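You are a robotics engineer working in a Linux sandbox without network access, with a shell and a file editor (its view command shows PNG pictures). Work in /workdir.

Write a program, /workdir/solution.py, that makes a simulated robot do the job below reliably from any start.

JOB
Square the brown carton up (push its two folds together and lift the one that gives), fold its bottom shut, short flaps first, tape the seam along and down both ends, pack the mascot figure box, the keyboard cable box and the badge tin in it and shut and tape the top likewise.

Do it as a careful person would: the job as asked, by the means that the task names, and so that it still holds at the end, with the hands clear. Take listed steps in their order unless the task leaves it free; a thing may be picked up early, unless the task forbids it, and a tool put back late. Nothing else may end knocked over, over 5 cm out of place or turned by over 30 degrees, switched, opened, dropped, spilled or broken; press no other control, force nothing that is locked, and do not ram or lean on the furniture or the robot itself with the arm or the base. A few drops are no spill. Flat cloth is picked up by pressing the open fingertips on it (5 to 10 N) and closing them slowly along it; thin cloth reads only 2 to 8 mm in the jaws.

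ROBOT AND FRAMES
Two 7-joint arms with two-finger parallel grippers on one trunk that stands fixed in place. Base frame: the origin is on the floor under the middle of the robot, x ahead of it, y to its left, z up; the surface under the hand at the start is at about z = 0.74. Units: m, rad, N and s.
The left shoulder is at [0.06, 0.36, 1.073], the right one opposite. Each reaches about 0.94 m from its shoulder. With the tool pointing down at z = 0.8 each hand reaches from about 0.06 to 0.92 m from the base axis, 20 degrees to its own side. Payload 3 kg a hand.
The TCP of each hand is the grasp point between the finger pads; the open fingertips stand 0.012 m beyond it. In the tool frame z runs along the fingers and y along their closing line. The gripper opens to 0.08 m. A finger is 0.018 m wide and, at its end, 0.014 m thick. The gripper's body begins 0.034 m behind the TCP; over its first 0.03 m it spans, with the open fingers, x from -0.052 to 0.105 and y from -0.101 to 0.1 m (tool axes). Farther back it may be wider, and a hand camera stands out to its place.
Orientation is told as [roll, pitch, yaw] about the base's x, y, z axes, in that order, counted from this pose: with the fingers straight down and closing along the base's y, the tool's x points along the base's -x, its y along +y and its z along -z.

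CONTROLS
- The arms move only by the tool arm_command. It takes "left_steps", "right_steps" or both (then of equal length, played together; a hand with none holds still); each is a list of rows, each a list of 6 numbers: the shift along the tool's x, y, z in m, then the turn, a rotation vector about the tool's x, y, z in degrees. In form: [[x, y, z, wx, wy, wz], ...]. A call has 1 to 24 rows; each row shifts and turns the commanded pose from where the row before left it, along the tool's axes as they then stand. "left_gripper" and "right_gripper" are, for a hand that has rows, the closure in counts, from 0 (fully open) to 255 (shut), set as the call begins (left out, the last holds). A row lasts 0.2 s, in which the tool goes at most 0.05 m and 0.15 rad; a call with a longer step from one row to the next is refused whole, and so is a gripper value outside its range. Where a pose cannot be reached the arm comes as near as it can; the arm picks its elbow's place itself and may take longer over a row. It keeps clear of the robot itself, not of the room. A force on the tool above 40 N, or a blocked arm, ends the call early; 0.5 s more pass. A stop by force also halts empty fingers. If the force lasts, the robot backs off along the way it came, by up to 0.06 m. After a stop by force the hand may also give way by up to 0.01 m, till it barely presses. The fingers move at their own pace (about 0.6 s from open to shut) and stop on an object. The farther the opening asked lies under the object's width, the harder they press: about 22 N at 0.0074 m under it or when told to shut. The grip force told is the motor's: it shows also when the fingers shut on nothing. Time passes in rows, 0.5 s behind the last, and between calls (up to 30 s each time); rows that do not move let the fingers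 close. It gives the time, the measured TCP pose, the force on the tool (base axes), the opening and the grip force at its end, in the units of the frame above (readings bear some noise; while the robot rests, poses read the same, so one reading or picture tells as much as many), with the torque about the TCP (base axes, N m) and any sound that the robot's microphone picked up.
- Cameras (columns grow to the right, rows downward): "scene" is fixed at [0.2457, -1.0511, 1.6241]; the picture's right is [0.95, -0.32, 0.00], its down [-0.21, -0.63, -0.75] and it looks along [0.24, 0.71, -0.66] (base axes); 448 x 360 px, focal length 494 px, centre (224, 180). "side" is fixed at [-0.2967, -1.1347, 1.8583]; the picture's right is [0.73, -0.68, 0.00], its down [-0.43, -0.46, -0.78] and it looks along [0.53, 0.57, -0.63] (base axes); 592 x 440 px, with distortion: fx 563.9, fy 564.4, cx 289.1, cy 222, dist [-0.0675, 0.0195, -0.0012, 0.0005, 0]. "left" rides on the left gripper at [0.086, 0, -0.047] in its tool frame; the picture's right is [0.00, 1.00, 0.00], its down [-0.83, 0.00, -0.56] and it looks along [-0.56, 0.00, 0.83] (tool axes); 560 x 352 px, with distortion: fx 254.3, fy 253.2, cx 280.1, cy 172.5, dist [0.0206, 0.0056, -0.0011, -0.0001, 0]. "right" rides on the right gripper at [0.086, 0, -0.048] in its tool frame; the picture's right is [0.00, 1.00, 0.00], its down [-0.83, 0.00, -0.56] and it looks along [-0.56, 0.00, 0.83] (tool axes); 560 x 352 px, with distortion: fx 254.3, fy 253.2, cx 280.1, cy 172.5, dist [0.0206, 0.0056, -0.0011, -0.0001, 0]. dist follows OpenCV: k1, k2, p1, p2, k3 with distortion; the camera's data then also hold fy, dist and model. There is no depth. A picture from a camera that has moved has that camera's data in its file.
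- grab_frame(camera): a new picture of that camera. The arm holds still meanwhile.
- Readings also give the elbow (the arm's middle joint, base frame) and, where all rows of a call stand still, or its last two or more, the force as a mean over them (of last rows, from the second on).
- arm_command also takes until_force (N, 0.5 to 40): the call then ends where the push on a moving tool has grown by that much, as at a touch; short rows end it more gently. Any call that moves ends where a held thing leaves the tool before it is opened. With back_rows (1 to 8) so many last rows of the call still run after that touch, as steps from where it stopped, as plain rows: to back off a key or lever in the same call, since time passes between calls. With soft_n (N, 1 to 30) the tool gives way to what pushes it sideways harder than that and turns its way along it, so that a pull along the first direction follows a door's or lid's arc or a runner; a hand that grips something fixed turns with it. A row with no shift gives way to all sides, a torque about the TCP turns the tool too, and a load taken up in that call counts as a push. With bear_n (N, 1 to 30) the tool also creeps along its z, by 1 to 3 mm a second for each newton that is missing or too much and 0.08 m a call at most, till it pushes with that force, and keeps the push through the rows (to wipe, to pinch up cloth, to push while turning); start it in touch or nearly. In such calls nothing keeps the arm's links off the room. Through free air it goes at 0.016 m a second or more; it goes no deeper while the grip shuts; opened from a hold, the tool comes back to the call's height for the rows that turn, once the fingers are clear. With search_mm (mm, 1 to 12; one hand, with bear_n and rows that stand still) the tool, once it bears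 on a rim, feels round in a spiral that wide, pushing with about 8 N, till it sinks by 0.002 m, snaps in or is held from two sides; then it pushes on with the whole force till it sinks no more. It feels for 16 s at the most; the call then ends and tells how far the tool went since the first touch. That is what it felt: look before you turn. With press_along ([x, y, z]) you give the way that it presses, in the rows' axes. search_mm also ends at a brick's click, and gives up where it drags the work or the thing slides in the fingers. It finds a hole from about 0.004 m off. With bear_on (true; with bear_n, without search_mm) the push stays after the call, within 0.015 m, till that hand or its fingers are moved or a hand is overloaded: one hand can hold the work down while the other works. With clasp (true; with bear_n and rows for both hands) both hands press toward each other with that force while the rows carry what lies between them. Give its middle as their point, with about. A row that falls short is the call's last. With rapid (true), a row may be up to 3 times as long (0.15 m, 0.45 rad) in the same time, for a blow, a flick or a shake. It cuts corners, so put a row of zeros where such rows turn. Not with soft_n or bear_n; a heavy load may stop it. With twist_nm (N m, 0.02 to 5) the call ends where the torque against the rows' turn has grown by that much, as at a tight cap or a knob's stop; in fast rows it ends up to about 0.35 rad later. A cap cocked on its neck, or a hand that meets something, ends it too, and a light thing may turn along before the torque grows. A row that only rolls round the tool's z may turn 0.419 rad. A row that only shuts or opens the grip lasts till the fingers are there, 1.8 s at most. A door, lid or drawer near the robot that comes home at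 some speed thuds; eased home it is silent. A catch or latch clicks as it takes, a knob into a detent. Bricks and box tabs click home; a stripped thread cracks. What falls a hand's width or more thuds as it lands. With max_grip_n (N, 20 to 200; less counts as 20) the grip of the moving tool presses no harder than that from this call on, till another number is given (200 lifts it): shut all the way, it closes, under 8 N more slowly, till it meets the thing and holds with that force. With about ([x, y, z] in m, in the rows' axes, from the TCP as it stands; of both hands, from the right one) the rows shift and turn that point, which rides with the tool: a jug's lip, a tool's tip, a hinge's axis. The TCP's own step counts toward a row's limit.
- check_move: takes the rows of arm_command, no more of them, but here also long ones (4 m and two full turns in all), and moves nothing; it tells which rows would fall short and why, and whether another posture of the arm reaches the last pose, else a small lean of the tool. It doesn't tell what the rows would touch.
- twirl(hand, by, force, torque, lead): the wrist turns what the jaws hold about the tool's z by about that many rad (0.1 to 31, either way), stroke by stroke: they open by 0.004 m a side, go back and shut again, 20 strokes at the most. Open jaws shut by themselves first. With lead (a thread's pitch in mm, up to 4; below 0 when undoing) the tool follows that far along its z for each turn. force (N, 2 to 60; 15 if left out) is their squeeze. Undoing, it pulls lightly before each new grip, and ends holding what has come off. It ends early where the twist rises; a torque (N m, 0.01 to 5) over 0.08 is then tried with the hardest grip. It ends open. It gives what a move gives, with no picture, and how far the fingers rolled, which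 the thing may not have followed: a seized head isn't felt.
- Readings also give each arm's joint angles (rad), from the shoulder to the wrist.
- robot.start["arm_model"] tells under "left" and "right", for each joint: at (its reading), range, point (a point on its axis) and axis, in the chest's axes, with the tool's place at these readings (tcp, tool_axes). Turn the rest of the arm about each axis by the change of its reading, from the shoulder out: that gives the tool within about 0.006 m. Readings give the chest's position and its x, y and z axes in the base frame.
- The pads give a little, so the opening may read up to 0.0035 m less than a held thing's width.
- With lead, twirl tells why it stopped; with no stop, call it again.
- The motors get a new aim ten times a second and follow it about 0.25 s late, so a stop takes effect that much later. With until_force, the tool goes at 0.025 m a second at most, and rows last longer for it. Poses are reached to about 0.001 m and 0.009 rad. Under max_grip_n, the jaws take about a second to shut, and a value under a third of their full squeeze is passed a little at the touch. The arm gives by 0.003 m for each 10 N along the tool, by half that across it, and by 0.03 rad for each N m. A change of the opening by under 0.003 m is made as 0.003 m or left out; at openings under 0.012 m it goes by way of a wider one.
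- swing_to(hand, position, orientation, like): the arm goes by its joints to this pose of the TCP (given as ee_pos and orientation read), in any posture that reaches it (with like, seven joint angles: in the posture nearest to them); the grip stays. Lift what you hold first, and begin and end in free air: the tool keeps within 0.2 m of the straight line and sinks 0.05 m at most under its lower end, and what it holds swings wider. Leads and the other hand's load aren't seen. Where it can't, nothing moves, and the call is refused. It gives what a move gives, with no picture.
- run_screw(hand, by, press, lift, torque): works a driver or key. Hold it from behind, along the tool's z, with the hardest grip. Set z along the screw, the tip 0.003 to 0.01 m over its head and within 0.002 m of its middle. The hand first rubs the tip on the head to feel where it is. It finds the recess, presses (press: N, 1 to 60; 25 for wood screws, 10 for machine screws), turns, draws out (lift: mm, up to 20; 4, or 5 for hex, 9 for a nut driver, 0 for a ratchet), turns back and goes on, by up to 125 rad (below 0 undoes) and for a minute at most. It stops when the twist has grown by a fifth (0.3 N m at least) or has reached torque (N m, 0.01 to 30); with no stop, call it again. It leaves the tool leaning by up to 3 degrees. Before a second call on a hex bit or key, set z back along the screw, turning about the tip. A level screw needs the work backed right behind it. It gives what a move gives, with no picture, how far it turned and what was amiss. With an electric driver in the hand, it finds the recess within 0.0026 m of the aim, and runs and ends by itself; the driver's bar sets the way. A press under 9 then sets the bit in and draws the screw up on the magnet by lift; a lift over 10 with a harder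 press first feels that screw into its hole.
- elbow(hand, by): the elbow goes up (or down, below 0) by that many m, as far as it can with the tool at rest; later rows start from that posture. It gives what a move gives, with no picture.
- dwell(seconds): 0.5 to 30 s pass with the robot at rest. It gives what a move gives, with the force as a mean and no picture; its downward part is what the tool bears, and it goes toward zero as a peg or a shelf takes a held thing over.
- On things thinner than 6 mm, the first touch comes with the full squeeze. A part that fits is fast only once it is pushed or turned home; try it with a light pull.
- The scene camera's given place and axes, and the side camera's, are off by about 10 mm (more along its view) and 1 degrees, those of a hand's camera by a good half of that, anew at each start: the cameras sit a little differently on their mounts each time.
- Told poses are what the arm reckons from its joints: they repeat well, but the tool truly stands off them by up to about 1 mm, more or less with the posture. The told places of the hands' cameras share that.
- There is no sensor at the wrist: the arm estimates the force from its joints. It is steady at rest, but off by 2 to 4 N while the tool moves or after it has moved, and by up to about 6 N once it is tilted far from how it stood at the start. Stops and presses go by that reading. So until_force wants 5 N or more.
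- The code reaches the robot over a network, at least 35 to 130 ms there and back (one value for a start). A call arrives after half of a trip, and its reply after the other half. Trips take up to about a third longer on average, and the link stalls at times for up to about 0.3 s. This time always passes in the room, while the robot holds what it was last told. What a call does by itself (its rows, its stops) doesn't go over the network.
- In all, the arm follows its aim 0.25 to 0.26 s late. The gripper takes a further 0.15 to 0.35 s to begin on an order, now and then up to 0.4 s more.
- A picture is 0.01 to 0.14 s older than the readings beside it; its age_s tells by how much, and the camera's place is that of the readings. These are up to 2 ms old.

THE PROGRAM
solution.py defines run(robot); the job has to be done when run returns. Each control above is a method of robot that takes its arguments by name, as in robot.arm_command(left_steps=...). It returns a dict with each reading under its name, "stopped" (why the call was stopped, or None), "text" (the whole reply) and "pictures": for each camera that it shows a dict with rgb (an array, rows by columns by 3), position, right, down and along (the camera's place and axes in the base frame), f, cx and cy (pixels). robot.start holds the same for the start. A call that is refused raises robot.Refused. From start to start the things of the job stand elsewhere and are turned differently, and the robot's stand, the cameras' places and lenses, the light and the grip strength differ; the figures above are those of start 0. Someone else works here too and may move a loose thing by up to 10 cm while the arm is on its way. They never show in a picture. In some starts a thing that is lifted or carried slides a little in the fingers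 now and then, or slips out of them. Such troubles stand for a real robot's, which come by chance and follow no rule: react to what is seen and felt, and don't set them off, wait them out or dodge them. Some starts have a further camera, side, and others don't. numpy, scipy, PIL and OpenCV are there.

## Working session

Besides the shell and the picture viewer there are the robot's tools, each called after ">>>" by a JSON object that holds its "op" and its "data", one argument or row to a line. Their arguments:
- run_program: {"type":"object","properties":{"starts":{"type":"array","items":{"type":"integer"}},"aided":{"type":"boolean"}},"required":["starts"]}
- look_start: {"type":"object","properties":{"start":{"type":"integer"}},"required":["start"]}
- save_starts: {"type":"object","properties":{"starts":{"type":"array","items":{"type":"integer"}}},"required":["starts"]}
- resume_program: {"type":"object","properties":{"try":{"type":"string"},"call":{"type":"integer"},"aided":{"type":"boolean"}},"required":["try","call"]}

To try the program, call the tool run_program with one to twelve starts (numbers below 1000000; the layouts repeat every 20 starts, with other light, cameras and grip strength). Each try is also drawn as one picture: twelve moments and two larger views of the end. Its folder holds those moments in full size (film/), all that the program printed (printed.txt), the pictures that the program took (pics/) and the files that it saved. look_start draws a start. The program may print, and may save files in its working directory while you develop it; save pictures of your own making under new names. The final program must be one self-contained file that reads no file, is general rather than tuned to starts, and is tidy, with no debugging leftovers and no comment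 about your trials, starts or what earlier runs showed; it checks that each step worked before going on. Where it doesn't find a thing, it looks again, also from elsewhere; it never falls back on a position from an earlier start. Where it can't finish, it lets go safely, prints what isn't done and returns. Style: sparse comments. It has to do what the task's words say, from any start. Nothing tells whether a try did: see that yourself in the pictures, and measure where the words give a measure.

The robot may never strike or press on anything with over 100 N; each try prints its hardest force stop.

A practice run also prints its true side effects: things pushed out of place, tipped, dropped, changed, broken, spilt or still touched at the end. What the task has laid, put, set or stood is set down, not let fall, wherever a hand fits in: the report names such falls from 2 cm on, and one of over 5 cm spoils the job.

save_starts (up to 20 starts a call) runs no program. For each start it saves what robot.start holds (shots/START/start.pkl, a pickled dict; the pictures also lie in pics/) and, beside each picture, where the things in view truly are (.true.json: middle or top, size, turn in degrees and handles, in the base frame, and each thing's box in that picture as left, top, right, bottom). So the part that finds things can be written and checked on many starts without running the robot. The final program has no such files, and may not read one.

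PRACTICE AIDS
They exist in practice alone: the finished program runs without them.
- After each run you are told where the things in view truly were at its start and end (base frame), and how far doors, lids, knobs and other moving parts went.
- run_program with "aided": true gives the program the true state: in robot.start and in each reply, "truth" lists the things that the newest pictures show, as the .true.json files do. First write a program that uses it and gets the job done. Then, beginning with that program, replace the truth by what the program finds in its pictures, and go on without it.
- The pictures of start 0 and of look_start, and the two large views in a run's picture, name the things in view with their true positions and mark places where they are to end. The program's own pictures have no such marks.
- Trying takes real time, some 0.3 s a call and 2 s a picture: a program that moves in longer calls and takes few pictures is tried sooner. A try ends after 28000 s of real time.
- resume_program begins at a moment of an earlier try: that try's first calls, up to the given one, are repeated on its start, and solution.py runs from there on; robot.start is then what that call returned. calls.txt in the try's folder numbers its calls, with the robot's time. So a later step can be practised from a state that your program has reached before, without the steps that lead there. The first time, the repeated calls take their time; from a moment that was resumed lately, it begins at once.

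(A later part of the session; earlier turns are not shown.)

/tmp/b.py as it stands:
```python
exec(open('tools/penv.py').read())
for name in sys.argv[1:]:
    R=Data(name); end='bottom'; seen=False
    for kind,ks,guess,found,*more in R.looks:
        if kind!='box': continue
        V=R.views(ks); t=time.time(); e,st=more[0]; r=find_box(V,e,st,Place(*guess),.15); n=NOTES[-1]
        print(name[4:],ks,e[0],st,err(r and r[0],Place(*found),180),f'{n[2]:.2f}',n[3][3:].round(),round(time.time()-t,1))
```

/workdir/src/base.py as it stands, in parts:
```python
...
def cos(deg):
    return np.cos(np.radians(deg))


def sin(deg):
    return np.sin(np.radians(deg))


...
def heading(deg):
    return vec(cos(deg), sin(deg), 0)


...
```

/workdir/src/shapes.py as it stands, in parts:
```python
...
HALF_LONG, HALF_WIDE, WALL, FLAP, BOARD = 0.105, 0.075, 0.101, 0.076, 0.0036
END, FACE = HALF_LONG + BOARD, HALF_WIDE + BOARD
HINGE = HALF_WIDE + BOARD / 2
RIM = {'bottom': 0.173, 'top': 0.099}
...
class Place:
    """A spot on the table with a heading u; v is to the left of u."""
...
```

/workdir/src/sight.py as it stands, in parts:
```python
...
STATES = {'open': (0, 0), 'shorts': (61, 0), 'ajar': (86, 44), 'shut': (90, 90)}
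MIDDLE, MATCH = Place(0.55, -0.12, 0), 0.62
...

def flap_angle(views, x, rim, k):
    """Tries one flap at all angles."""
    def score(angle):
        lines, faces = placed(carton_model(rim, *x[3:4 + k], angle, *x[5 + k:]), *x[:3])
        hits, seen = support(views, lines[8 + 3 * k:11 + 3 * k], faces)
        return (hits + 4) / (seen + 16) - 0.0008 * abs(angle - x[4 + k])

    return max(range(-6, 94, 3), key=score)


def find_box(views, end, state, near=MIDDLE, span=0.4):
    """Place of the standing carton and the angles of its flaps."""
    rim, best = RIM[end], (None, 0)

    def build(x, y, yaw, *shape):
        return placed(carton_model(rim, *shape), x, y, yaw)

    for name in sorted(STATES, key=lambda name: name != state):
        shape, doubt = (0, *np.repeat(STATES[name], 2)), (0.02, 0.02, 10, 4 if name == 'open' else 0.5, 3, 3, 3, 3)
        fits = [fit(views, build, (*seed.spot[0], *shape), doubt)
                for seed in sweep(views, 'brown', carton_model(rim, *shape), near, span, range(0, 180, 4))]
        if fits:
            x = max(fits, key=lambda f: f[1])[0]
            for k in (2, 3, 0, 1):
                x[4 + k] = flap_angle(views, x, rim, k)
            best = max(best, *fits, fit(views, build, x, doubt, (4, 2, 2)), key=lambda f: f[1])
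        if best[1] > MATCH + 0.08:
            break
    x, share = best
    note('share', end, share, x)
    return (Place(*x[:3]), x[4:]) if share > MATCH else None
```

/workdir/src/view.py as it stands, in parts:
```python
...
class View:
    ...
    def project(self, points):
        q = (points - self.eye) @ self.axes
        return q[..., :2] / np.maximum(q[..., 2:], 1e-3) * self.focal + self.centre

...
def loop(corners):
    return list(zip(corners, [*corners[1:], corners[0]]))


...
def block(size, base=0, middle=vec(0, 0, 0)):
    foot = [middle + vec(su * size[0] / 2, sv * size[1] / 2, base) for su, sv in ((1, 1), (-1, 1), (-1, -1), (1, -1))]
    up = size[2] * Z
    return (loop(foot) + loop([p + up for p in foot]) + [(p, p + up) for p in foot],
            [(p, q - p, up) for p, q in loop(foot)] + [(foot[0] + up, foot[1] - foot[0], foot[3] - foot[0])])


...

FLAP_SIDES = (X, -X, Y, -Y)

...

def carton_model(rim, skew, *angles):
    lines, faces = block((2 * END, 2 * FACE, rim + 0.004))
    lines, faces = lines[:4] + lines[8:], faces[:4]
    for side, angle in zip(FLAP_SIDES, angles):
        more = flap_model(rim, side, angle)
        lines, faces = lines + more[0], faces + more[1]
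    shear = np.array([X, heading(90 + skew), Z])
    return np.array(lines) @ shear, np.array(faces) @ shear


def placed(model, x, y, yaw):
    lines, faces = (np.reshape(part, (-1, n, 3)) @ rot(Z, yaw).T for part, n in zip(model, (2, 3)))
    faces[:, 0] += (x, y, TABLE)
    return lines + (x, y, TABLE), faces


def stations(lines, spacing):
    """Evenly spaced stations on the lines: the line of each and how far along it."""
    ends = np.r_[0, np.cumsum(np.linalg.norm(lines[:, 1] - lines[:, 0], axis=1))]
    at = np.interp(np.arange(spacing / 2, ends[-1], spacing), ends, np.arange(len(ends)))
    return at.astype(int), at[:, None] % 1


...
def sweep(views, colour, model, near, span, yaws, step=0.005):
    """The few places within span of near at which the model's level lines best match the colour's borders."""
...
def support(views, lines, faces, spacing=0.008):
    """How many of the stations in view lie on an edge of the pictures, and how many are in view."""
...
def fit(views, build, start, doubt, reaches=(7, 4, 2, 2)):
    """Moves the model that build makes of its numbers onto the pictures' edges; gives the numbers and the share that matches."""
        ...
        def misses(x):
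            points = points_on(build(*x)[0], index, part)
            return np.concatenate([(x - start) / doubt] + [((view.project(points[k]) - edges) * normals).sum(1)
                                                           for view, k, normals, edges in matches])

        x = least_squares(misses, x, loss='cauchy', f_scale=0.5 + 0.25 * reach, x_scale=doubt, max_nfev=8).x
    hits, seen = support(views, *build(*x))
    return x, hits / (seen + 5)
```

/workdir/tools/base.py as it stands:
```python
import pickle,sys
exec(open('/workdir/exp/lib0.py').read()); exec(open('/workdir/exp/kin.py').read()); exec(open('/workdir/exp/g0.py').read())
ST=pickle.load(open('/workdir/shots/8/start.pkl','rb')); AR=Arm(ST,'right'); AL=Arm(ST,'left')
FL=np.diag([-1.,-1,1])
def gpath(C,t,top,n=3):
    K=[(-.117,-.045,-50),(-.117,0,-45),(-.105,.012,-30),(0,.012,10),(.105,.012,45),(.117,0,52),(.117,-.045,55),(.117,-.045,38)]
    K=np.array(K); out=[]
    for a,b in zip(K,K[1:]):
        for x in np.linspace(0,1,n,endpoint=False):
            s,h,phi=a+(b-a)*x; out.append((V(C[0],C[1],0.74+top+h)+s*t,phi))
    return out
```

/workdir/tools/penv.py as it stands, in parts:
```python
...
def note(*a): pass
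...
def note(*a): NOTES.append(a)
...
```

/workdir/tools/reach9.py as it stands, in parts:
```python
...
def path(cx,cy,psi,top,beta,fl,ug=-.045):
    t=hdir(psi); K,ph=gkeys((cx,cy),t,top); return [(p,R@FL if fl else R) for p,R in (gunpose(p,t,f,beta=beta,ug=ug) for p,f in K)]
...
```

```bash
cd /workdir && python3 - <<'E'
import sys; sys.path.insert(0,'tools'); from ed import Ed
with Ed('src/view.py') as e:
    e.block('FLAP_SIDES =','def placed','''def carton_model(rim, skew, *angles):
    """Four lines for each flap (the short ones first), then the walls' lines."""
    lines, faces = [], []
    for side, angle in zip((X, -X, Y, -Y), angles):
        long = abs(side[1])
        hinge = side * (HINGE if long else END - BOARD / 2) + (rim + 0.004 * long) * Z
        half, out = np.cross(Z, side) * (END - 0.002 if long else HALF_WIDE - 0.002), FLAP * (cos(angle) * Z - sin(angle) * side)
        lines += loop([hinge - half, hinge + half, hinge + out + half, hinge + out - half])
        faces.append((hinge - half, 2 * half, out))
    walls = block((2 * END - 0.002, 2 * FACE - 0.002, rim + 0.003), 0.001)
    shear = np.array([X, heading(90 + skew), Z])
    return np.array(lines + walls[0][:4] + walls[0][8:]) @ shear, np.array(faces + walls[1][:4]) @ shear


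def showing(angles):
    """Numbers of the carton model's lines that show as edges."""
    shut = min(angles[2:]) > 78
    return [4 * k + line for k, angle in enumerate(angles) for line in range(4)
            if not (line == 0 and angle < 25 or shut and (k < 2 or line == 2))] + list(range(16, 24))


''')
    e.rep('''            return np.concatenate([(x - start) / doubt] + [((view.project(points[k]) - edges) * normals).sum(1)
                                                           for view, k, normals, edges in matches])

        x = least_squares(misses, x, loss='cauchy', f_scale=0.5 + 0.25 * reach, x_scale=doubt, max_nfev=8).x
''','''            off = np.concatenate([[]] + [((view.project(points[k]) - edges) * normals).sum(1) for view, k, normals, edges in matches])
            return np.r_[(x - start) / doubt, 0.5 * off / (1 + (off / (0.6 + 0.25 * reach)) ** 2) ** 0.35]

        x = least_squares(misses, x, x_scale=doubt, max_nfev=8).x
''')
with Ed('src/sight.py') as e:
    e.rep("lines[8 + 3 * k:11 + 3 * k]","lines[4 * k + 1:4 * k + 4]")
    e.rep("    return max(range(-6, 94, 3), key=score)","    return max(range(-6, 79, 3), key=score)")
    e.block('def flap_angle','ZZZ' if 0 else "    return (Place(*x[:3]), x[4:]) if share > MATCH else None",'''def flap_angle(views, x, rim, k):
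    """Tries one flap at all angles."""
    def score(angle):
        lines, faces = placed(carton_model(rim, *x[3:4 + k], angle, *x[5 + k:]), *x[:3])
        hits, seen = support(views, lines[4 * k + 1:4 * k + 4:1 + (angle > 78 and k > 1)], faces)
        return (hits + 4) / (seen + 16) - 0.002 * abs(angle - x[4 + k])

    return max(range(-6, 93, 3), key=score)


def fit_box(views, rim, x, *reaches):
    shown = showing(x[4:])

    def build(x, y, yaw, *shape):
        lines, faces = placed(carton_model(rim, *shape), x, y, yaw)
        return lines[shown], faces

    return fit(views, build, x, (0.02, 0.02, 10, 4 if x[4] < 25 else 0.3, 2, 2, 2, 2), *reaches)


def find_box(views, end, state, near=MIDDLE, span=0.4):
    """Place of the standing carton and the angles of its flaps."""
    rim, fits = RIM[end], [(None, 0)]
    for name in sorted(STATES, key=lambda name: name != state):
        angles = np.repeat(STATES[name], 2)
        model = carton_model(rim, 0, *angles)[0][showing(angles)], []
        for seed in sweep(views, 'brown', model, near, span, range(0, 180, 4))[:2]:
            x = fit_box(views, rim, (*seed.spot[0], 0, *angles))[0]
            for k in (2, 3, 0, 1):
                x[4 + k] = flap_angle(views, x, rim, k) if k > 1 or max(x[6:]) < 25 else 88
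            fits.append(fit_box(views, rim, (*x[:3], x[3] * (x[4] < 25), *x[4:]), (4, 2, 2)))
        x, share = max(fits, key=lambda f: f[1])
        if share > MATCH + 0.08:
            break
    note('share', end, share, x)
''')
E
tail -5 src/sight.py
(python3 /tmp/b.py 071_start0 071_start2 > /tmp/o1 & python3 /tmp/b.py 071_start7 071_start15 > /tmp/o2; wait; cat /tmp/o1 /tmp/o2)
```

```text
        x, share = max(fits, key=lambda f: f[1])
        if share > MATCH + 0.08:
            break
    note('share', end, share, x)
    return (Place(*x[:3]), x[4:]) if share > MATCH else None
start0 [49, 50] b open  2.7, 3.1, 0.4 0.78 [ 5.  5. -0.  1. -1.] 1.5
start0 [64, 65] b open -1.9, 1.0, 0.9 0.80 [-4. -2.  2.  1. -0.] 0.9
start0 [79, 80] b open -0.7, 0.9, 0.6 0.81 [-5. -1.  1. -1. -1.] 1.4
start0 [93, 94] b shorts  1.2, 1.0,-0.5 0.78 [ 0. 52. 62.  2. -0.] 1.1
start0 [130, 131] b ajar  0.5,-0.0, 0.2 0.80 [ 0. 86. 87. 42. 42.] 0.9
start0 [203, 204] b shut  0.5, 0.1, 0.2 0.82 [ 0. 88. 88. 90. 91.] 0.4
start0 [260, 261] b shut -1.0,-0.2, 0.2 0.81 [ 0. 88. 88. 87. 90.] 0.5
start0 [293, 294] t open  1.3,-0.7, 0.2 0.80 [-1. -0. -0. -1.  0.] 0.8
start0 [308, 309] t open  1.2, 1.6, 0.3 0.83 [-0.  0. -0.  1. -1.] 0.8
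start0 [318] t open  2.0, 0.3, 0.6 0.87 [ 1. -0. -0. -1. -1.] 0.4
start0 [336] t open  2.9, 0.6, 0.1 0.89 [ 0.  0. -1. -0. -1.] 0.5
start0 [354] t open  3.3, 0.4, 0.2 0.89 [ 0. -1. -2.  0. -1.] 0.4
start0 [366, 367] t open  1.5, 1.3, 0.6 0.83 [-1. -2. -1.  2. -1.] 0.6
start0 [380, 381] t shorts  1.3, 0.9, 0.3 0.81 [ 0. 63. 59.  2. -1.] 0.7
start0 [418, 419] t ajar -0.5, 0.2,-0.1 0.84 [ 0. 86. 88. 43. 42.] 0.9
start0 [491, 492] t shut  0.5, 0.4, 0.4 0.88 [ 0. 88. 88. 90. 91.] 0.8
start0 [548, 549] t shut  1.4, 0.7, 0.4 0.86 [ 0. 88. 88. 89. 90.] 0.8
start2 [41, 42] b open -7.8, 0.1, 0.8 0.78 [ 2. -2.  8.  2.  0.] 1.6
start2 [56, 57] b open  0.4, 1.3, 0.1 0.90 [-4. -1. -1. -0. -1.] 0.7
start2 [70, 71] b shorts  0.3, 1.1,-0.2 0.88 [-0. 60. 62. -0. -1.] 0.9
start2 [107, 108] b ajar -0.0, 0.5, 0.0 0.79 [ 0. 85. 87. 45. 45.] 1.5
start2 [180, 181] b shut  0.2, 1.4, 0.2 0.85 [ 0. 88. 88. 91. 91.] 1.4
start2 [237, 238] b shut -0.7, 0.5, 0.4 0.84 [ 0. 88. 88. 89. 90.] 0.7
start2 [270, 271] t open -0.2, 1.3,-0.3 0.88 [-0. -1.  0.  0. -1.] 1.8
start2 [285, 286] t open  0.1, 1.7, 0.3 0.91 [-0. -2. -0. -0. -1.] 0.9
start2 [295] t open  2.5,-0.1,-0.0 0.92 [ 0. -0. -0. -1. -1.] 1.3
start2 [312] t open  3.0, 0.0, 0.1 0.92 [-0.  0. -2. -1. -1.] 0.6
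start2 [329] t open  2.2,-1.1,-0.3 0.91 [-1. -3. -3. -1. -1.] 0.4
start2 [341, 342] t open -0.0, 1.0,-0.1 0.90 [-1. -3. -0.  0. -2.] 0.5
start2 [355, 356] t shorts  0.2, 1.8,-0.2 0.89 [ 0. 61. 62.  2. -2.] 0.6
start2 [393, 394] t ajar -0.0, 0.1,-0.1 0.85 [ 0. 87. 88. 42. 42.] 0.4
start7 [41, 42] b open -2.4, 0.2,-0.0 0.80 [ 3. -3. -2.  0. -0.] 2.2
start7 [56, 57] b open  0.2, 1.0, 0.4 0.86 [-4. -1. -0. -0. -1.] 1.2
start7 [71, 72] b open -0.2, 0.5, 0.1 0.85 [-4. -1. -0. -0. -1.] 0.9
start7 [85, 86] b shorts  0.2, 0.4,-0.1 0.83 [ 0. 52. 62. -0. -1.] 0.8
start7 [122, 123] b ajar -0.1,-0.4, 0.2 0.81 [ 0. 86. 87. 41. 40.] 1.2
start7 [195, 196] b shut -0.6, 0.5, 0.3 0.86 [ 0. 88. 88. 91. 91.] 0.6
start7 [252, 253] b shut -0.7, 1.0, 0.3 0.83 [ 0. 88. 88. 90. 92.] 0.5
start7 [285, 286] t open  0.1, 1.8, 0.2 0.86 [ 0.  1. -1.  3. -2.] 0.7
start7 [300, 301] t open -0.7, 1.6, 0.3 0.85 [ 0.  0. -0. -0. -2.] 0.8
start7 [310] t open  0.5, 0.7, 0.9 0.89 [ 1.  1. -1. -0. -0.] 1.0
start7 [327] t open  0.9, 0.3, 0.5 0.85 [ 0.  1. -1.  0. -1.] 0.6
start7 [355] t open  3.0, 0.3, 0.3 0.86 [-0. -1. -3.  0. -1.] 0.6
start7 [367, 368] t open  0.9, 1.3, 0.4 0.87 [-0. -2. -1.  1. -2.] 0.8
start7 [382, 383] t open  0.3, 0.8, 0.2 0.87 [-0. -2. -0.  0. -2.] 0.8
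start7 [396, 397] t shorts  0.8, 0.9, 0.4 0.88 [ 0. 57. 62.  2. -2.] 0.8
start7 [434, 435] t ajar  0.1,-0.0,-0.1 0.85 [ 0. 86. 87. 41. 41.] 0.8
start15 [58, 59] b open -10.6,-2.0,-0.2 0.78 [ 1. -3. -0.  3.  3.] 1.9
start15 [73, 74] b open -1.6, 0.4,-0.2 0.88 [-4. -1. -0.  2. -0.] 1.0
start15 [88, 89] b open -1.4, 0.8,-0.0 0.89 [-4. -2. -0. -0. -0.] 0.8
start15 [102, 103] b shorts -1.7, 0.3,-0.2 0.84 [-0. 60. 61. -0. -0.] 1.5
start15 [139, 140] b ajar -2.3, 0.8,-0.2 0.83 [ 0. 87. 87. 43. 43.] 1.1
start15 [212, 213] b shut -2.6, 1.5, 0.2 0.85 [ 0. 88. 88. 91. 92.] 0.7
start15 [269, 270] b shut -2.7, 1.3, 0.3 0.85 [ 0. 88. 88. 90. 91.] 0.7
start15 [302, 303] t open -0.6, 0.2,-0.2 0.87 [-0. -1.  1.  1. -1.] 0.9
start15 [317, 318] t open -2.0, 0.2, 0.2 0.89 [-0. -2.  1. -1. -1.] 1.8
start15 [327] t open -0.5, 0.4,-0.2 0.89 [ 0.  0. -0. -0. -1.] 0.6
start15 [345] t open -0.1, 0.7,-0.2 0.89 [ 0.  0. -1. -0. -0.] 0.6
start15 [363] t open  0.6, 0.3, 0.2 0.89 [ 0. -1. -2. -0. -1.] 0.6
start15 [375, 376] t open -0.8, 0.6, 0.4 0.90 [-0. -3. -1.  0. -1.] 1.1
start15 [389, 390] t shorts -1.5, 0.1,-0.3 0.87 [ 0. 58. 59.  2. -1.] 0.5
start15 [427, 428] t ajar -2.4, 1.5,-0.5 0.86 [ 0. 87. 89. 45. 42.] 0.4
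```

```bash
cd /workdir && ls && wc -l src/*.py exp/m2.py && cat mkm.sh && cat src/base.py
```

```text
__pycache__
exp
mk.sh
mkm.sh
pics
runs
shots
solution.py
src
start0
tools
v
  196 src/base.py
   44 src/dev.py
  246 src/shapes.py
  109 src/sight.py
  450 src/steps.py
   46 src/stub.py
   11 src/sv.py
  251 src/view.py
   37 exp/m2.py
 1390 total
#!/bin/bash
cd /workdir && ./mk.sh src/base.py src/shapes.py src/dev.py src/stub.py src/steps.py exp/m2.py && { [ -z "$1" ] || tools/res.sh "$@"; }
"""Squares a flat carton up, shuts and tapes its bottom, packs three things, shuts and tapes its top."""
import cv2
import numpy as np
from scipy.optimize import least_squares
from scipy.spatial.transform import Rotation

X, Y, Z = np.eye(3)
HANDS = ('left', 'right')
SIDE = {'left': 1, 'right': -1}
DOWN = np.diag([-1.0, 1.0, -1.0])
TIP = 0.012
OPEN, SHUT = 0, 255
SHOULDER = {h: np.array([0.06, 0.36 * s, 1.073]) for h, s in SIDE.items()}
TABLE, CLEAR = 0.74, 1.08


class Trouble(Exception):
    pass


# ---------------------------------------------------------------- geometry

def vec(*values):
    return np.array(values, float)


def unit(v):
    return v / np.linalg.norm(v)


def cos(deg):
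    return np.cos(np.radians(deg))


def sin(deg):
    return np.sin(np.radians(deg))


def rot(axis, deg):
    return Rotation.from_rotvec(unit(axis) * np.radians(deg)).as_matrix()


def heading(deg):
    return vec(cos(deg), sin(deg), 0)


def bearing(v):
    return np.degrees(np.arctan2(v[1], v[0]))


def wrap(deg, period=360):
    return (deg + period / 2) % period - period / 2


def frame(z, x=None, y=None):
    z = unit(z)
    x = unit(np.cross(y, z) if x is None else x - z * (x @ z))
    return np.column_stack([x, np.cross(z, x), z])


def down(yaw=0):
    return rot(Z, yaw) @ DOWN


def lean(toward, deg, camera=1):
    """Tool pointing down, its wrist leaning `toward`; the camera on that side (1) or opposite (-1)."""
    return frame(-cos(deg) * Z - sin(deg) * toward, x=camera * (cos(deg) * toward - sin(deg) * Z))


def touching(point, normal, R):
    """Pose in which the fingertips' foremost edge lies on a surface."""
    return point - R @ vec(-0.009 * np.clip(8 * normal @ R[:, 0], -1, 1), 0, TIP), R


def shifted(pose, by):
    return pose[0] + by, pose[1]


def between(a, b, n):
    turn = Rotation.from_matrix(a[1].T @ b[1]).as_rotvec()
    return [(a[0] + (b[0] - a[0]) * k, a[1] @ Rotation.from_rotvec(turn * k).as_matrix())
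            for k in np.arange(1, n + 1) / n]


def ramp(keys, steps):
    """Rows of numbers through the keys, no column changing by more than its step."""
    keys = np.array(keys, float)
    out = [keys[0]]
    for a, b in zip(keys, keys[1:]):
        n = max(1, int(np.ceil(np.max(np.abs(b - a) / steps))))
        out += [a + (b - a) * k / n for k in range(1, n + 1)]
    return out


def counts(opening):
    return int(round(255 * (1 - opening / 0.08)))


# ---------------------------------------------------------------- the arms

class Arms:
    def __init__(self, robot):
        self.robot = robot
        self.now = robot.start
        self.heard = ''
        self.aim = {h: self.pose(h) for h in HANDS}

    def pose(self, hand):
        R = Rotation.from_euler('xyz', self.now[hand + '_orientation']).as_matrix() @ DOWN
        return vec(*self.now[hand + '_ee_pos']), R

    def force(self, hand):
        return vec(*self.now[hand + '_force'])

    def width(self, hand):
        return self.now[hand + '_width']

    def call(self, name, **args):
        reply = getattr(self.robot, name)(**args)
        if 'left_ee_pos' in reply:
            self.now = reply
        self.heard += str(reply.get('heard', ''))
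        return reply

    def rows(self, start, poses):
        out = []
        for (p0, R0), (p1, R1) in zip([start] + poses, poses):
            turn = Rotation.from_matrix(R0.T @ R1).as_rotvec(degrees=True)
            out.append([float(v) for v in np.r_[R0.T @ (p1 - p0), turn]])
        return out

    def move(self, step=0.045, grip=None, must=True, left=None, right=None, **options):
        """Takes the hands together through their poses; tells whether they got to the end."""
        goals = {h: g if isinstance(g, list) else [g] for h, g in zip(HANDS, (left, right)) if g is not None}
        paths = {h: [self.aim[h]] for h in goals}
        for k in range(max(map(len, goals.values()))):
            legs = {h: (paths[h][-1], g[min(k, len(g) - 1)]) for h, g in goals.items()}
            n = max(max(np.linalg.norm(b[0] - a[0]) / step, Rotation.from_matrix(a[1].T @ b[1]).magnitude() / 0.14)
                    for a, b in legs.values())
            for h, (a, b) in legs.items():
                paths[h] += between(a, b, max(1, int(np.ceil(n - 1e-6))))
        for i in range(1, len(next(iter(paths.values()))), 24):
            args = {h + '_steps': self.rows(p[i - 1], p[i:i + 24]) for h, p in paths.items()}
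            args.update({h + '_gripper': g for h, g in (grip or {}).items()})
            reply = self.call('arm_command', **args, **options)
            why = reply['stopped'] or next((k for k in reply if 'out of reach' in k), None)
            for h, p in paths.items():
                self.aim[h] = self.pose(h) if why else p[i:i + 24][-1]
            if why and must:
                raise Trouble(why)
            if why:
                return False
        return True

    def play(self, moments, step=0.045, **options):
        return self.move(step, **{h: [m[h] for m in moments] for h in moments[0]}, **options)

    def lag(self, hand, point=vec(0, 0, 0)):
        """How far what the hand touches keeps a point of it from its aim."""
        (p, R), (aim, aim_R) = self.pose(hand), self.aim[hand]
        return p - aim + (R - aim_R) @ point

    def rise(self, height, *hands):
        low = {h: (vec(*self.aim[h][0][:2], height), self.aim[h][1]) for h in hands or HANDS if self.aim[h][0][2] < height}
        if low:
            self.move(**low)

    def grip(self, **args):
        closure = {h: args.pop(h) for h in HANDS if h in args}
        self.move(grip=closure, **{h: [self.aim[h]] * 2 for h in closure}, **args)

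    def shift(self, step=0.045, **by):
        return self.move(step, **{h: shifted(self.aim[h], d) for h, d in by.items()})

    def swing(self, hand, pose, wrist=None):
        """Goes by the joints, so as to arrive with the elbow up and the wrist as asked or unwound."""
        toward = bearing(pose[0] - SHOULDER[hand])
        spin = wrap(SIDE[hand] * (bearing(-pose[1][:, 0]) - toward) + 45) - 45
        like = (-SIDE[hand] * np.radians(toward), 0.2, 0, 2.2, *(wrist or (0, 0.9, np.radians(spin))))
        try:
            reply = self.call('swing_to', hand=hand, position=pose[0].tolist(), like=[float(v) for v in like],
                              orientation=Rotation.from_matrix(pose[1] @ DOWN).as_euler('xyz').tolist())
        except self.robot.Refused as e:
            note('REFUSED', hand, e)
            return self.move(**{hand: pose})
        self.aim[hand] = self.pose(hand) if reply['stopped'] else pose
        if reply['stopped']:
            raise Trouble(reply['stopped'])

    def travel(self, wrist=None, grip=None, **poses):
        """Up clear of everything, across and down to the poses."""
        self.rise(CLEAR, *poses)
        for h in sorted(poses, key=lambda h: SIDE[h] * (self.aim[h][0] - poses[h][0])[1]):
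            self.swing(h, (vec(*poses[h][0][:2], max(poses[h][0][2], CLEAR)), poses[h][1]), wrist)
        if grip or any(p[2] < CLEAR for p, _ in poses.values()):
            self.move(grip=grip, **poses)
```

```bash
cd /workdir && cat src/shapes.py && cat src/stub.py src/dev.py
```

```text
# ---------------------------------------------------------------- the things, and the hands' poses on them

HALF_LONG, HALF_WIDE, WALL, FLAP, BOARD = 0.105, 0.075, 0.101, 0.076, 0.0036
END, FACE = HALF_LONG + BOARD, HALF_WIDE + BOARD
HINGE = HALF_WIDE + BOARD / 2
RIM = {'bottom': 0.173, 'top': 0.099}
ITEMS = {'mascot figure box': (0.110, 0.052, 0.042), 'keyboard cable box': (0.100, 0.050, 0.032),
         'badge tin': (0.054, 0.054, 0.030)}
ITEM_COLOURS = dict(zip(ITEMS, ('purple', 'teal', 'red')))
TRAY = (0.150, 0.300, 0.006)
# in the frame of the lying tape gun: x toward its nose, z up from the table
ROLL, ROLLER, HANDLE = vec(0.035, 0.011, 0.03), vec(0.1415, -0.049, 0.029), vec(-0.038, -0.016, 0.036)
GUN_LEAN, TAPING_YAW = 30, 123


class Place:
    """A spot on the table with a heading u; v is to the left of u."""

    def __init__(self, x, y, yaw):
        self.x, self.y, self.yaw = x, y, yaw
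        self.u, self.v = heading(yaw), heading(yaw + 90)
        self.spot = np.array([[x, y, yaw]], float)

    def at(self, u=0, v=0, z=0):
        return vec(self.x, self.y, TABLE + z) + u * self.u + v * self.v

    def moved(self, u=0, v=0, turn=0):
        return Place(*self.at(u, v)[:2], self.yaw + turn)

    def toward(self, other, k):
        return Place(self.x + k * (other.x - self.x), self.y + k * (other.y - self.y),
                     self.yaw + k * wrap(other.yaw - self.yaw))

    def gap(self, other):
        return np.hypot(self.x - other.x, self.y - other.y) + 0.002 * abs(wrap(self.yaw - other.yaw))


ORIGIN = Place(0, 0, 0)


CAMERA_AT = vec(0.086, 0, -0.0475)
CAMERA_AXES = np.column_stack([Y, unit(vec(-0.8264, 0, -0.563)), unit(vec(-0.563, 0, 0.8264))])


def viewing(eye, target, yaw):
    """Hand pose that puts its camera at eye, looking at target, the hand turned by yaw."""
    along = unit(target - eye)
    right = heading(yaw + 90)
    right = unit(right - along * (right @ along))
    R = np.column_stack([right, np.cross(along, right), along]) @ CAMERA_AXES.T
    return eye - R @ CAMERA_AT, R


def on_flat(spot, height):
    """Both hands upright, either side of a spot whose heading runs from the left hand to the right."""
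    return {h: touching(spot.at(-0.1 * s, 0, 2 * BOARD + height), Z, lean(-s * spot.u, 0)) for h, s in SIDE.items()}


def squeeze(flat, angle, rock, left_lean, right_lean, press):
    """Hands on the two folds of the carton, opened by angle and rocked onto its lower crease."""
    crease, u = flat.at(0.03, 0, 0.0033), flat.u
    press -= 0.0033 * min(1, angle / 60)
    left, right = lean(-u, left_lean), lean(u, right_lean)
    return {'left': (crease + 2 * HALF_LONG * (sin(rock) * Z - cos(rock) * u) + press * u
                     + left @ vec(0.009, 0, -0.011), left),
            'right': (crease + 2 * HALF_WIDE * (sin(angle - rock) * Z + cos(angle - rock) * u) - press * u
                      + right @ vec(0.009, 0, -0.0085), right)}


SQUEEZE = ((2, 0, 0, -12, 0.009), (12, 0, 0, -11, 0.009), (40, 0, 0, 0, 0.002), (60, 12, 5, 0, 0.001),
           (90, 32, 12, 0, 0), (128, 54, 27, 10, 0), (133, 52, 38, 25, 0), (135, 45.6, 50, 45, 0.003))


def upend(place, height, turn, spread=0):
    """Hands on the fully squeezed carton, its middle over the place and turned toward standing."""
    angle, rock, left_lean, right_lean, press = SQUEEZE[-1]
    middle = sum(p for p, _ in squeeze(place, *SQUEEZE[-1]).values()) / 2
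    ease = 250 * spread
    K = rot(-place.u, turn)
    hands = squeeze(place, angle, rock, left_lean - ease, right_lean - ease, press - spread)
    return {h: (place.at(z=height) + K @ (p - middle), K @ R) for h, (p, R) in hands.items()}


def over_near_flap(box, rim, above=0):
    return box.at(0, HINGE, rim + FLAP - 0.014 + above), lean(box.u, 0)


def on_short_flaps(box, rim, inward, height):
    """One open finger of each hand on a short flap."""
    hands = {}
    for h, s in SIDE.items():
        R = rot(box.v, 10 * s) @ frame(-Z, y=box.u)
        hands[h] = box.at(s * (0.107 - inward), 0, rim + height) - R @ vec(0, -s * 0.04, TIP), R
    return hands


def across_short_flaps(box, rim, height):
    return touching(box.at(0, 0.03, rim + height), Z, lean(box.v, 0))


def pinching_long_flap(box, rim, hand, angle, back=0):
    """The left hand takes the far flap, the right hand the near one, each from its own end."""
    s = SIDE[hand]
    K = rot(box.u, -s * angle)
    return box.at(0, -s * HINGE, rim + 0.004) + K @ (0.062 * Z + s * (0.093 + back) * box.u), K @ lean(s * box.u, 72, -1)


def on_long_flaps(box, rim, angle, above=0):
    """Shut fingers of the left hand on the outer face of the far flap, of the right hand on the near one."""
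    out = HINGE + 0.012 - 0.052 * sin(angle)
    return {h: touching(box.at(0.055 * s, -s * out, rim + 0.006 + 0.052 * cos(angle) + above), Z, lean(s * box.u, 22))
            for h, s in SIDE.items()}


def on_seam(box, rim, along, height):
    return touching(box.at(along, 0, rim + 0.006 + height), Z, lean(box.u, 13))


def at_walls(place, half, rim, slant, gap, height=0):
    """Open fingers against two opposite walls, half from the middle along the place's heading."""
    return {h: touching(place.at(s * (half + gap), 0, rim - 0.028 + height), s * place.u, lean(s * place.u, slant))
            for h, s in SIDE.items()}


def compose(a, b):
    return a[0] + a[1] @ b[0], a[1] @ b[1]


def on_handle(angle=GUN_LEAN):
    """Pose of the hand in the frame of the tape gun; once lifted, the gun's tail rests against the hand."""
    return HANDLE, lean(-X, angle, -1)


def gun_lying(gun, above=0):
    return gun.at(z=above), rot(Z, gun.yaw)


def rolling(box, rim, along, height, tilt):
    """Pose of the tape gun with its roller over the seam's line and its handle tilted toward the travel."""
    R = rot(Z, box.yaw + 90) @ rot(X, tilt) @ rot(Y, 90)
    return box.at(along, 0, rim + 0.006 + height) - R @ ROLLER, R


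def clasp(place, height, roll, left_gap, right_gap):
    """Fingertips on both end walls: the left pair turns the carton, the right tip is its pivot."""
    point, u = place.at(z=height), place.u
    pivot = lean(rot(Z, 8) @ -u, 77, -1)
    corner = vec(0.009, 0.008 * np.sign(pivot[:, 1] @ u), TIP)
    return {'left': touching(point + (END + left_gap) * u, u, rot(u, roll) @ lean(u, 77, -1)),
            'right': (point - (END + right_gap) * u - pivot @ corner, pivot)}


def on_item(item, slant, depth, yaw, above=0):
    place, size, base = item
    return place.at(z=base + size[2] - depth + above) + (size[0] / 2 - 0.013) * heading(yaw) * (slant > 0), lean(heading(yaw), slant)


def in_box(box, tilt, along, height):
    """The near flap passes between the hand and its camera."""
    return box.at(along, HINGE - 0.038, height), rot(-box.v, tilt) @ rot(box.u, 18) @ frame(-Z, y=box.u)


# ---------------------------------------------------------------- room on the table

def lattice(low, high, step=0.02):
    axes = [np.linspace(a, b, 1 + int(np.ceil((b - a) / step))) for a, b in zip(low, high)]
    return np.stack(np.meshgrid(*axes), -1).reshape(-1, len(axes))


HAND_POINTS = np.vstack([lattice(*corners) for corners in (
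    ((-0.009, -0.04, -0.034), (0.009, 0.04, TIP)), ((-0.022, -0.1, -0.034), (0.022, 0.1, -0.034)),
    ((-0.03, -0.1, -0.1), (0.03, 0.1, -0.046)),
    ((-0.052, -0.017, -0.08), (-0.04, 0.017, -0.042)), ((0.072, -0.02, -0.075), (0.108, 0.02, -0.042)),
    ((-0.04, -0.04, -0.3), (0.04, 0.04, -0.11)))])


def hand_points(*poses):
    poses = [q for pose in poses for q in (pose.values() if isinstance(pose, dict) else [pose])]
    return np.vstack([p + HAND_POINTS @ R.T for p, R in poses])


def outline(half_u, half_v):
    points = lattice((-half_u, -half_v, TABLE + 0.003), (half_u, half_v, TABLE + 0.003))
    return points[(np.abs(points[:, :2]) > vec(half_u, half_v) - 0.001).any(1)]


def underside(*clouds):
    points = np.vstack(clouds)
    points = points[np.argsort(points[:, 2])]
    return points[np.unique(np.round(points[:, :2] / 0.012), axis=0, return_index=True)[1]]


def solid(place, size, base=0, radius=0, tilt=0):
    R = np.column_stack([place.u, place.v, Z]) @ rot(X, tilt)
    return place.at(z=base) + R[:, 2] * size[2] / 2, R, vec(*size) / 2 - vec(radius, radius, 0), radius


def gun_solids(gun):
    return [solid(gun.moved(-0.088, -0.016), (0.13, 0.02, 0.044)), solid(gun.moved(*ROLL[:2]), (0.108, 0.108, 0.055), radius=0.054),
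            solid(gun.moved(0.11, -0.035), (0.09, 0.055, 0.056))]


def leaflet_solid(foot):
    return solid(foot.moved(0, 0.002), (0.42, 0.004, 0.285), tilt=-20)


def item_solid(name, place, size, base):
    return solid(place, size, base, size[0] / 2 if 'tin' in name else 0)


def distance(points, solids):
    least = np.full(points.shape[:-1], 1.0, np.float32)
    for centre, R, half, radius in solids:
        q = np.abs((points - centre.astype(np.float32)) @ R.astype(np.float32)) - half.astype(np.float32)
        side = np.hypot(np.maximum(q[..., 0], 0), np.maximum(q[..., 1], 0)) + np.minimum(q[..., :2].max(-1), 0) - radius
        least = np.minimum(least, np.hypot(np.maximum(side, 0), np.maximum(q[..., 2], 0))
                           + np.minimum(np.maximum(side, q[..., 2]), 0))
    return least


def spread(points, spots):
    """Points given about the origin, as they lie at each spot (x, y, yaw)."""
    c, s = cos(spots[:, 2:]), sin(spots[:, 2:])
    x, y, z = points.T
    return np.stack(np.broadcast_arrays(spots[:, :1] + c * x - s * y, spots[:, 1:2] + s * x + c * y, z), -1)


def room(shape, spots, solids):
    parts = np.array_split(spots, 1 + len(spots) // 200)
    return np.concatenate([distance(spread(shape, part).astype(np.float32), solids).min(1) for part in parts])


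def leeway(moments, spots=ORIGIN.spot):
    """How far the wrists stay from being too near to, or too far from, their shoulders."""
    spans = []
    for h, (p, R) in [hand for moment in moments for hand in moment.items()]:
        tcp, wrist = spread(np.array([p, p - 0.207 * R[:, 2]]), spots).transpose(1, 0, 2)
        axis, arm = (tcp - wrist) / 0.207, wrist - SHOULDER[h]
        spans.append(np.hypot((arm * axis).sum(1), np.linalg.norm(np.cross(arm, axis), axis=1) - 0.088))
    return np.minimum(np.min(spans, 0) - 0.24, 0.7 - np.max(spans, 0))


def in_reach(moments, spots):
    return spots[leeway(moments, spots) > 0]


def note(tag, *a):
    A = JOB[0].arms if JOB else None
    f = lambda x: f'({x.x:.3f},{x.y:.3f},{x.yaw:.0f})' if isinstance(x, Place) else f'{x:.3f}' if isinstance(x, (float, np.floating)) else str(x.round(1)) if isinstance(x, np.ndarray) else str(x)
    s = f"{getattr(A, 'n', 0)} {tag} " + ' '.join(map(f, a))
    _notes.write(f"{s} | t={A.now['t']:.0f} F{A.force('left').round()}{A.force('right').round()} {cart()} q" + ' '.join(str(vec(*A.now[h + '_joint angles']).round(1)) for h in HANDS) + '\n'); _notes.flush()
JOB = []
_notes = open('notes.txt', 'w')
def fresh(n):
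    t = TRUTH.get(n)
    return t if t and t.get('k') == _take.k else None
def true_box(up):
    c = TRUTH['brown carton']; a = heading(c['yaw']); n = np.cross(Z, a) * (1 if up == 'bottom' else -1)
    w = [TRUTH.get(f'brown carton {k} wall') for k in ('left', 'right', 'back')]
    al = max((x for x in w[:2] if x), key=lambda x: x['k'])['now']
    if w[0] and w[1] and min(w[0]['k'], w[1]['k']) > c['k']:
        l, r = vec(*w[0]['centre']), vec(*w[1]['centre']); m = (l + r) / 2; yaw = bearing(l - r)
    else:
        m = vec(*c['centre']) + 0.0767 * sin(al) * n + 0.075 * cos(al) * a; yaw = c['yaw']
    return Place(m[0], m[1], 90 + wrap(yaw - 90, 180))
class Eyes:
    def __init__(self, arms): self.arms = arms
    def shoot(self, *hands):
        out = []
        for h in hands:
            self.arms.call('grab_frame', camera=h); out.append(self.arms.n)
        return out
    def calibrate(self, views): pass
    def log(self, kind, views, guess, found, *more):
        P = lambda p: [p.x, p.y, p.yaw] if p else None
        open('looks.jsonl', 'a').write(json.dumps([kind, views, P(guess), P(found), *more]) + '\n'); return found
    def everything(self, views):
        P = lambda t: Place(*t['centre'][:2], t['yaw'])
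        lead = TRUTH['purple lead']['centre']; e, y0 = lead[0] - .305, lead[1] - .345
        l = TRUTH.get('carton leaflet'); leaf = P(l) if l else Place(e + .505, y0 - .22, -90)
        return (self.flat(views, None), self.gun(views, None), {n: self.item(n, views, None) for n in ITEMS}, P(TRUTH['keyboard cable box']), leaf.moved(0, -.0965), e)
    def flat(self, views, guess):
        t = max((TRUTH.get(n, {'k': -1}) for n in ('brown carton inside', 'brown carton')), key=lambda t: t['k'])
        return self.log('flat', views, guess, Place(*t['top'][:2], t['yaw']).moved(.075, .045) if 'top' in t else Place(*t['centre'][:2], t['yaw']).moved(.075))
    def gun(self, views, guess):
        t = TRUTH['red tape gun']; return self.log('gun', views, guess, Place(*t['centre'][:2], t['yaw']))
    def item(self, name, views, guess):
        t = TRUTH[name]; return self.log(name, views, guess and guess[0], Place(*t['centre'][:2], t['yaw'])), ITEMS[name], t['foot_top_z'][0] - TABLE
    def box(self, views, guess, state):
        return self.log('box', views, guess, true_box(state[0]), state)


# ================================================================ DEV ONLY
import json
np.set_printoptions(precision=3, suppress=True, linewidth=170)
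TRUTH = {}
_log = open('truth.jsonl', 'w')
_rows = open('rows.jsonl', 'w')
_call = Arms.call
def _take(o, name=''):
    tr = o.get('truth')
    if isinstance(tr, dict): tr = tr.get('things', tr)
    _take.k = getattr(_take, 'k', 0) + 1
    for t in tr or []: TRUTH[t['name']] = dict(t, k=_take.k)
    if name == 'grab_frame': _log.write(json.dumps({'k': _take.k - 1, 'things': tr}) + '\n'); _log.flush()
def _dev_call(self, name, **args):
    q0 = {h: list(self.now[h + '_joint angles']) for h in HANDS}; t0 = self.now['t']
    o = _call(self, name, **args); _take(o, name)
    if name in ('arm_command', 'swing_to', 'elbow'): _rows.write(json.dumps([name, args, q0, {h: list(o[h + '_joint angles']) for h in HANDS}, o['t'] - t0, [str(v) for k, v in o.items() if 'reach' in k]]) + '\n'); _rows.flush()
    self.n = getattr(self, 'n', 0) + 1
    return o
Arms.call = _dev_call
def pic(A, *cams):
    for c in cams:
        if c in A.robot.start.get('pictures', {}) or c != 'side':
            try: A.call('grab_frame', camera=c)
            except A.robot.Refused: pass
def T(n): return TRUTH['brown carton' + (' ' + n if n else '')]
def cart():
    s = ' '.join(f"{n[13:].replace(' flap','').replace(' bottom','B').replace(' top','T').replace(' wall','W')}={t['now']:.0f}" for n, t in sorted(TRUTH.items()) if 'now' in t and n.startswith('brown'))
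    c = TRUTH.get('brown carton', {})
    return f"C{c.get('centre')} {c.get('yaw')} {c.get('tilt')} {s}"
def say(A, tag, q=False, c=True):
    print(f"[{tag}] t={A.now['t']:.0f} F", A.force('left').round(), A.force('right').round(), cart() if c else '')
    if q: print('     q', *(vec(*A.now[h + '_joint angles']).round(2) for h in HANDS))
def true_hold(J, cams=('scene',)):
    pic(J.arms, *cams); t = TRUTH['red tape gun']; p, R = J.arms.pose('right'); H, R0 = on_handle(GUN_LEAN)
    c, h = [R0 @ R.T @ (vec(*q) - p) for q in (t['centre'], t['handles'][0])]
    want = vec(0, 0, .029) - H
    Q = Rotation.from_rotvec(np.cross(unit(want), unit(c))); J.hold = (H, Q.as_matrix().T @ R0)
    return Q.as_rotvec(degrees=True)[1:], np.linalg.norm(c) * 1000
def roller_at(J):
    p, R = J.arms.pose('right'); q = p + R @ J.hold[1].T @ (ROLLER - J.hold[0]) - J.box.at()
    return vec(q @ J.box.u, q @ J.box.v, q[2]) * 1000
```

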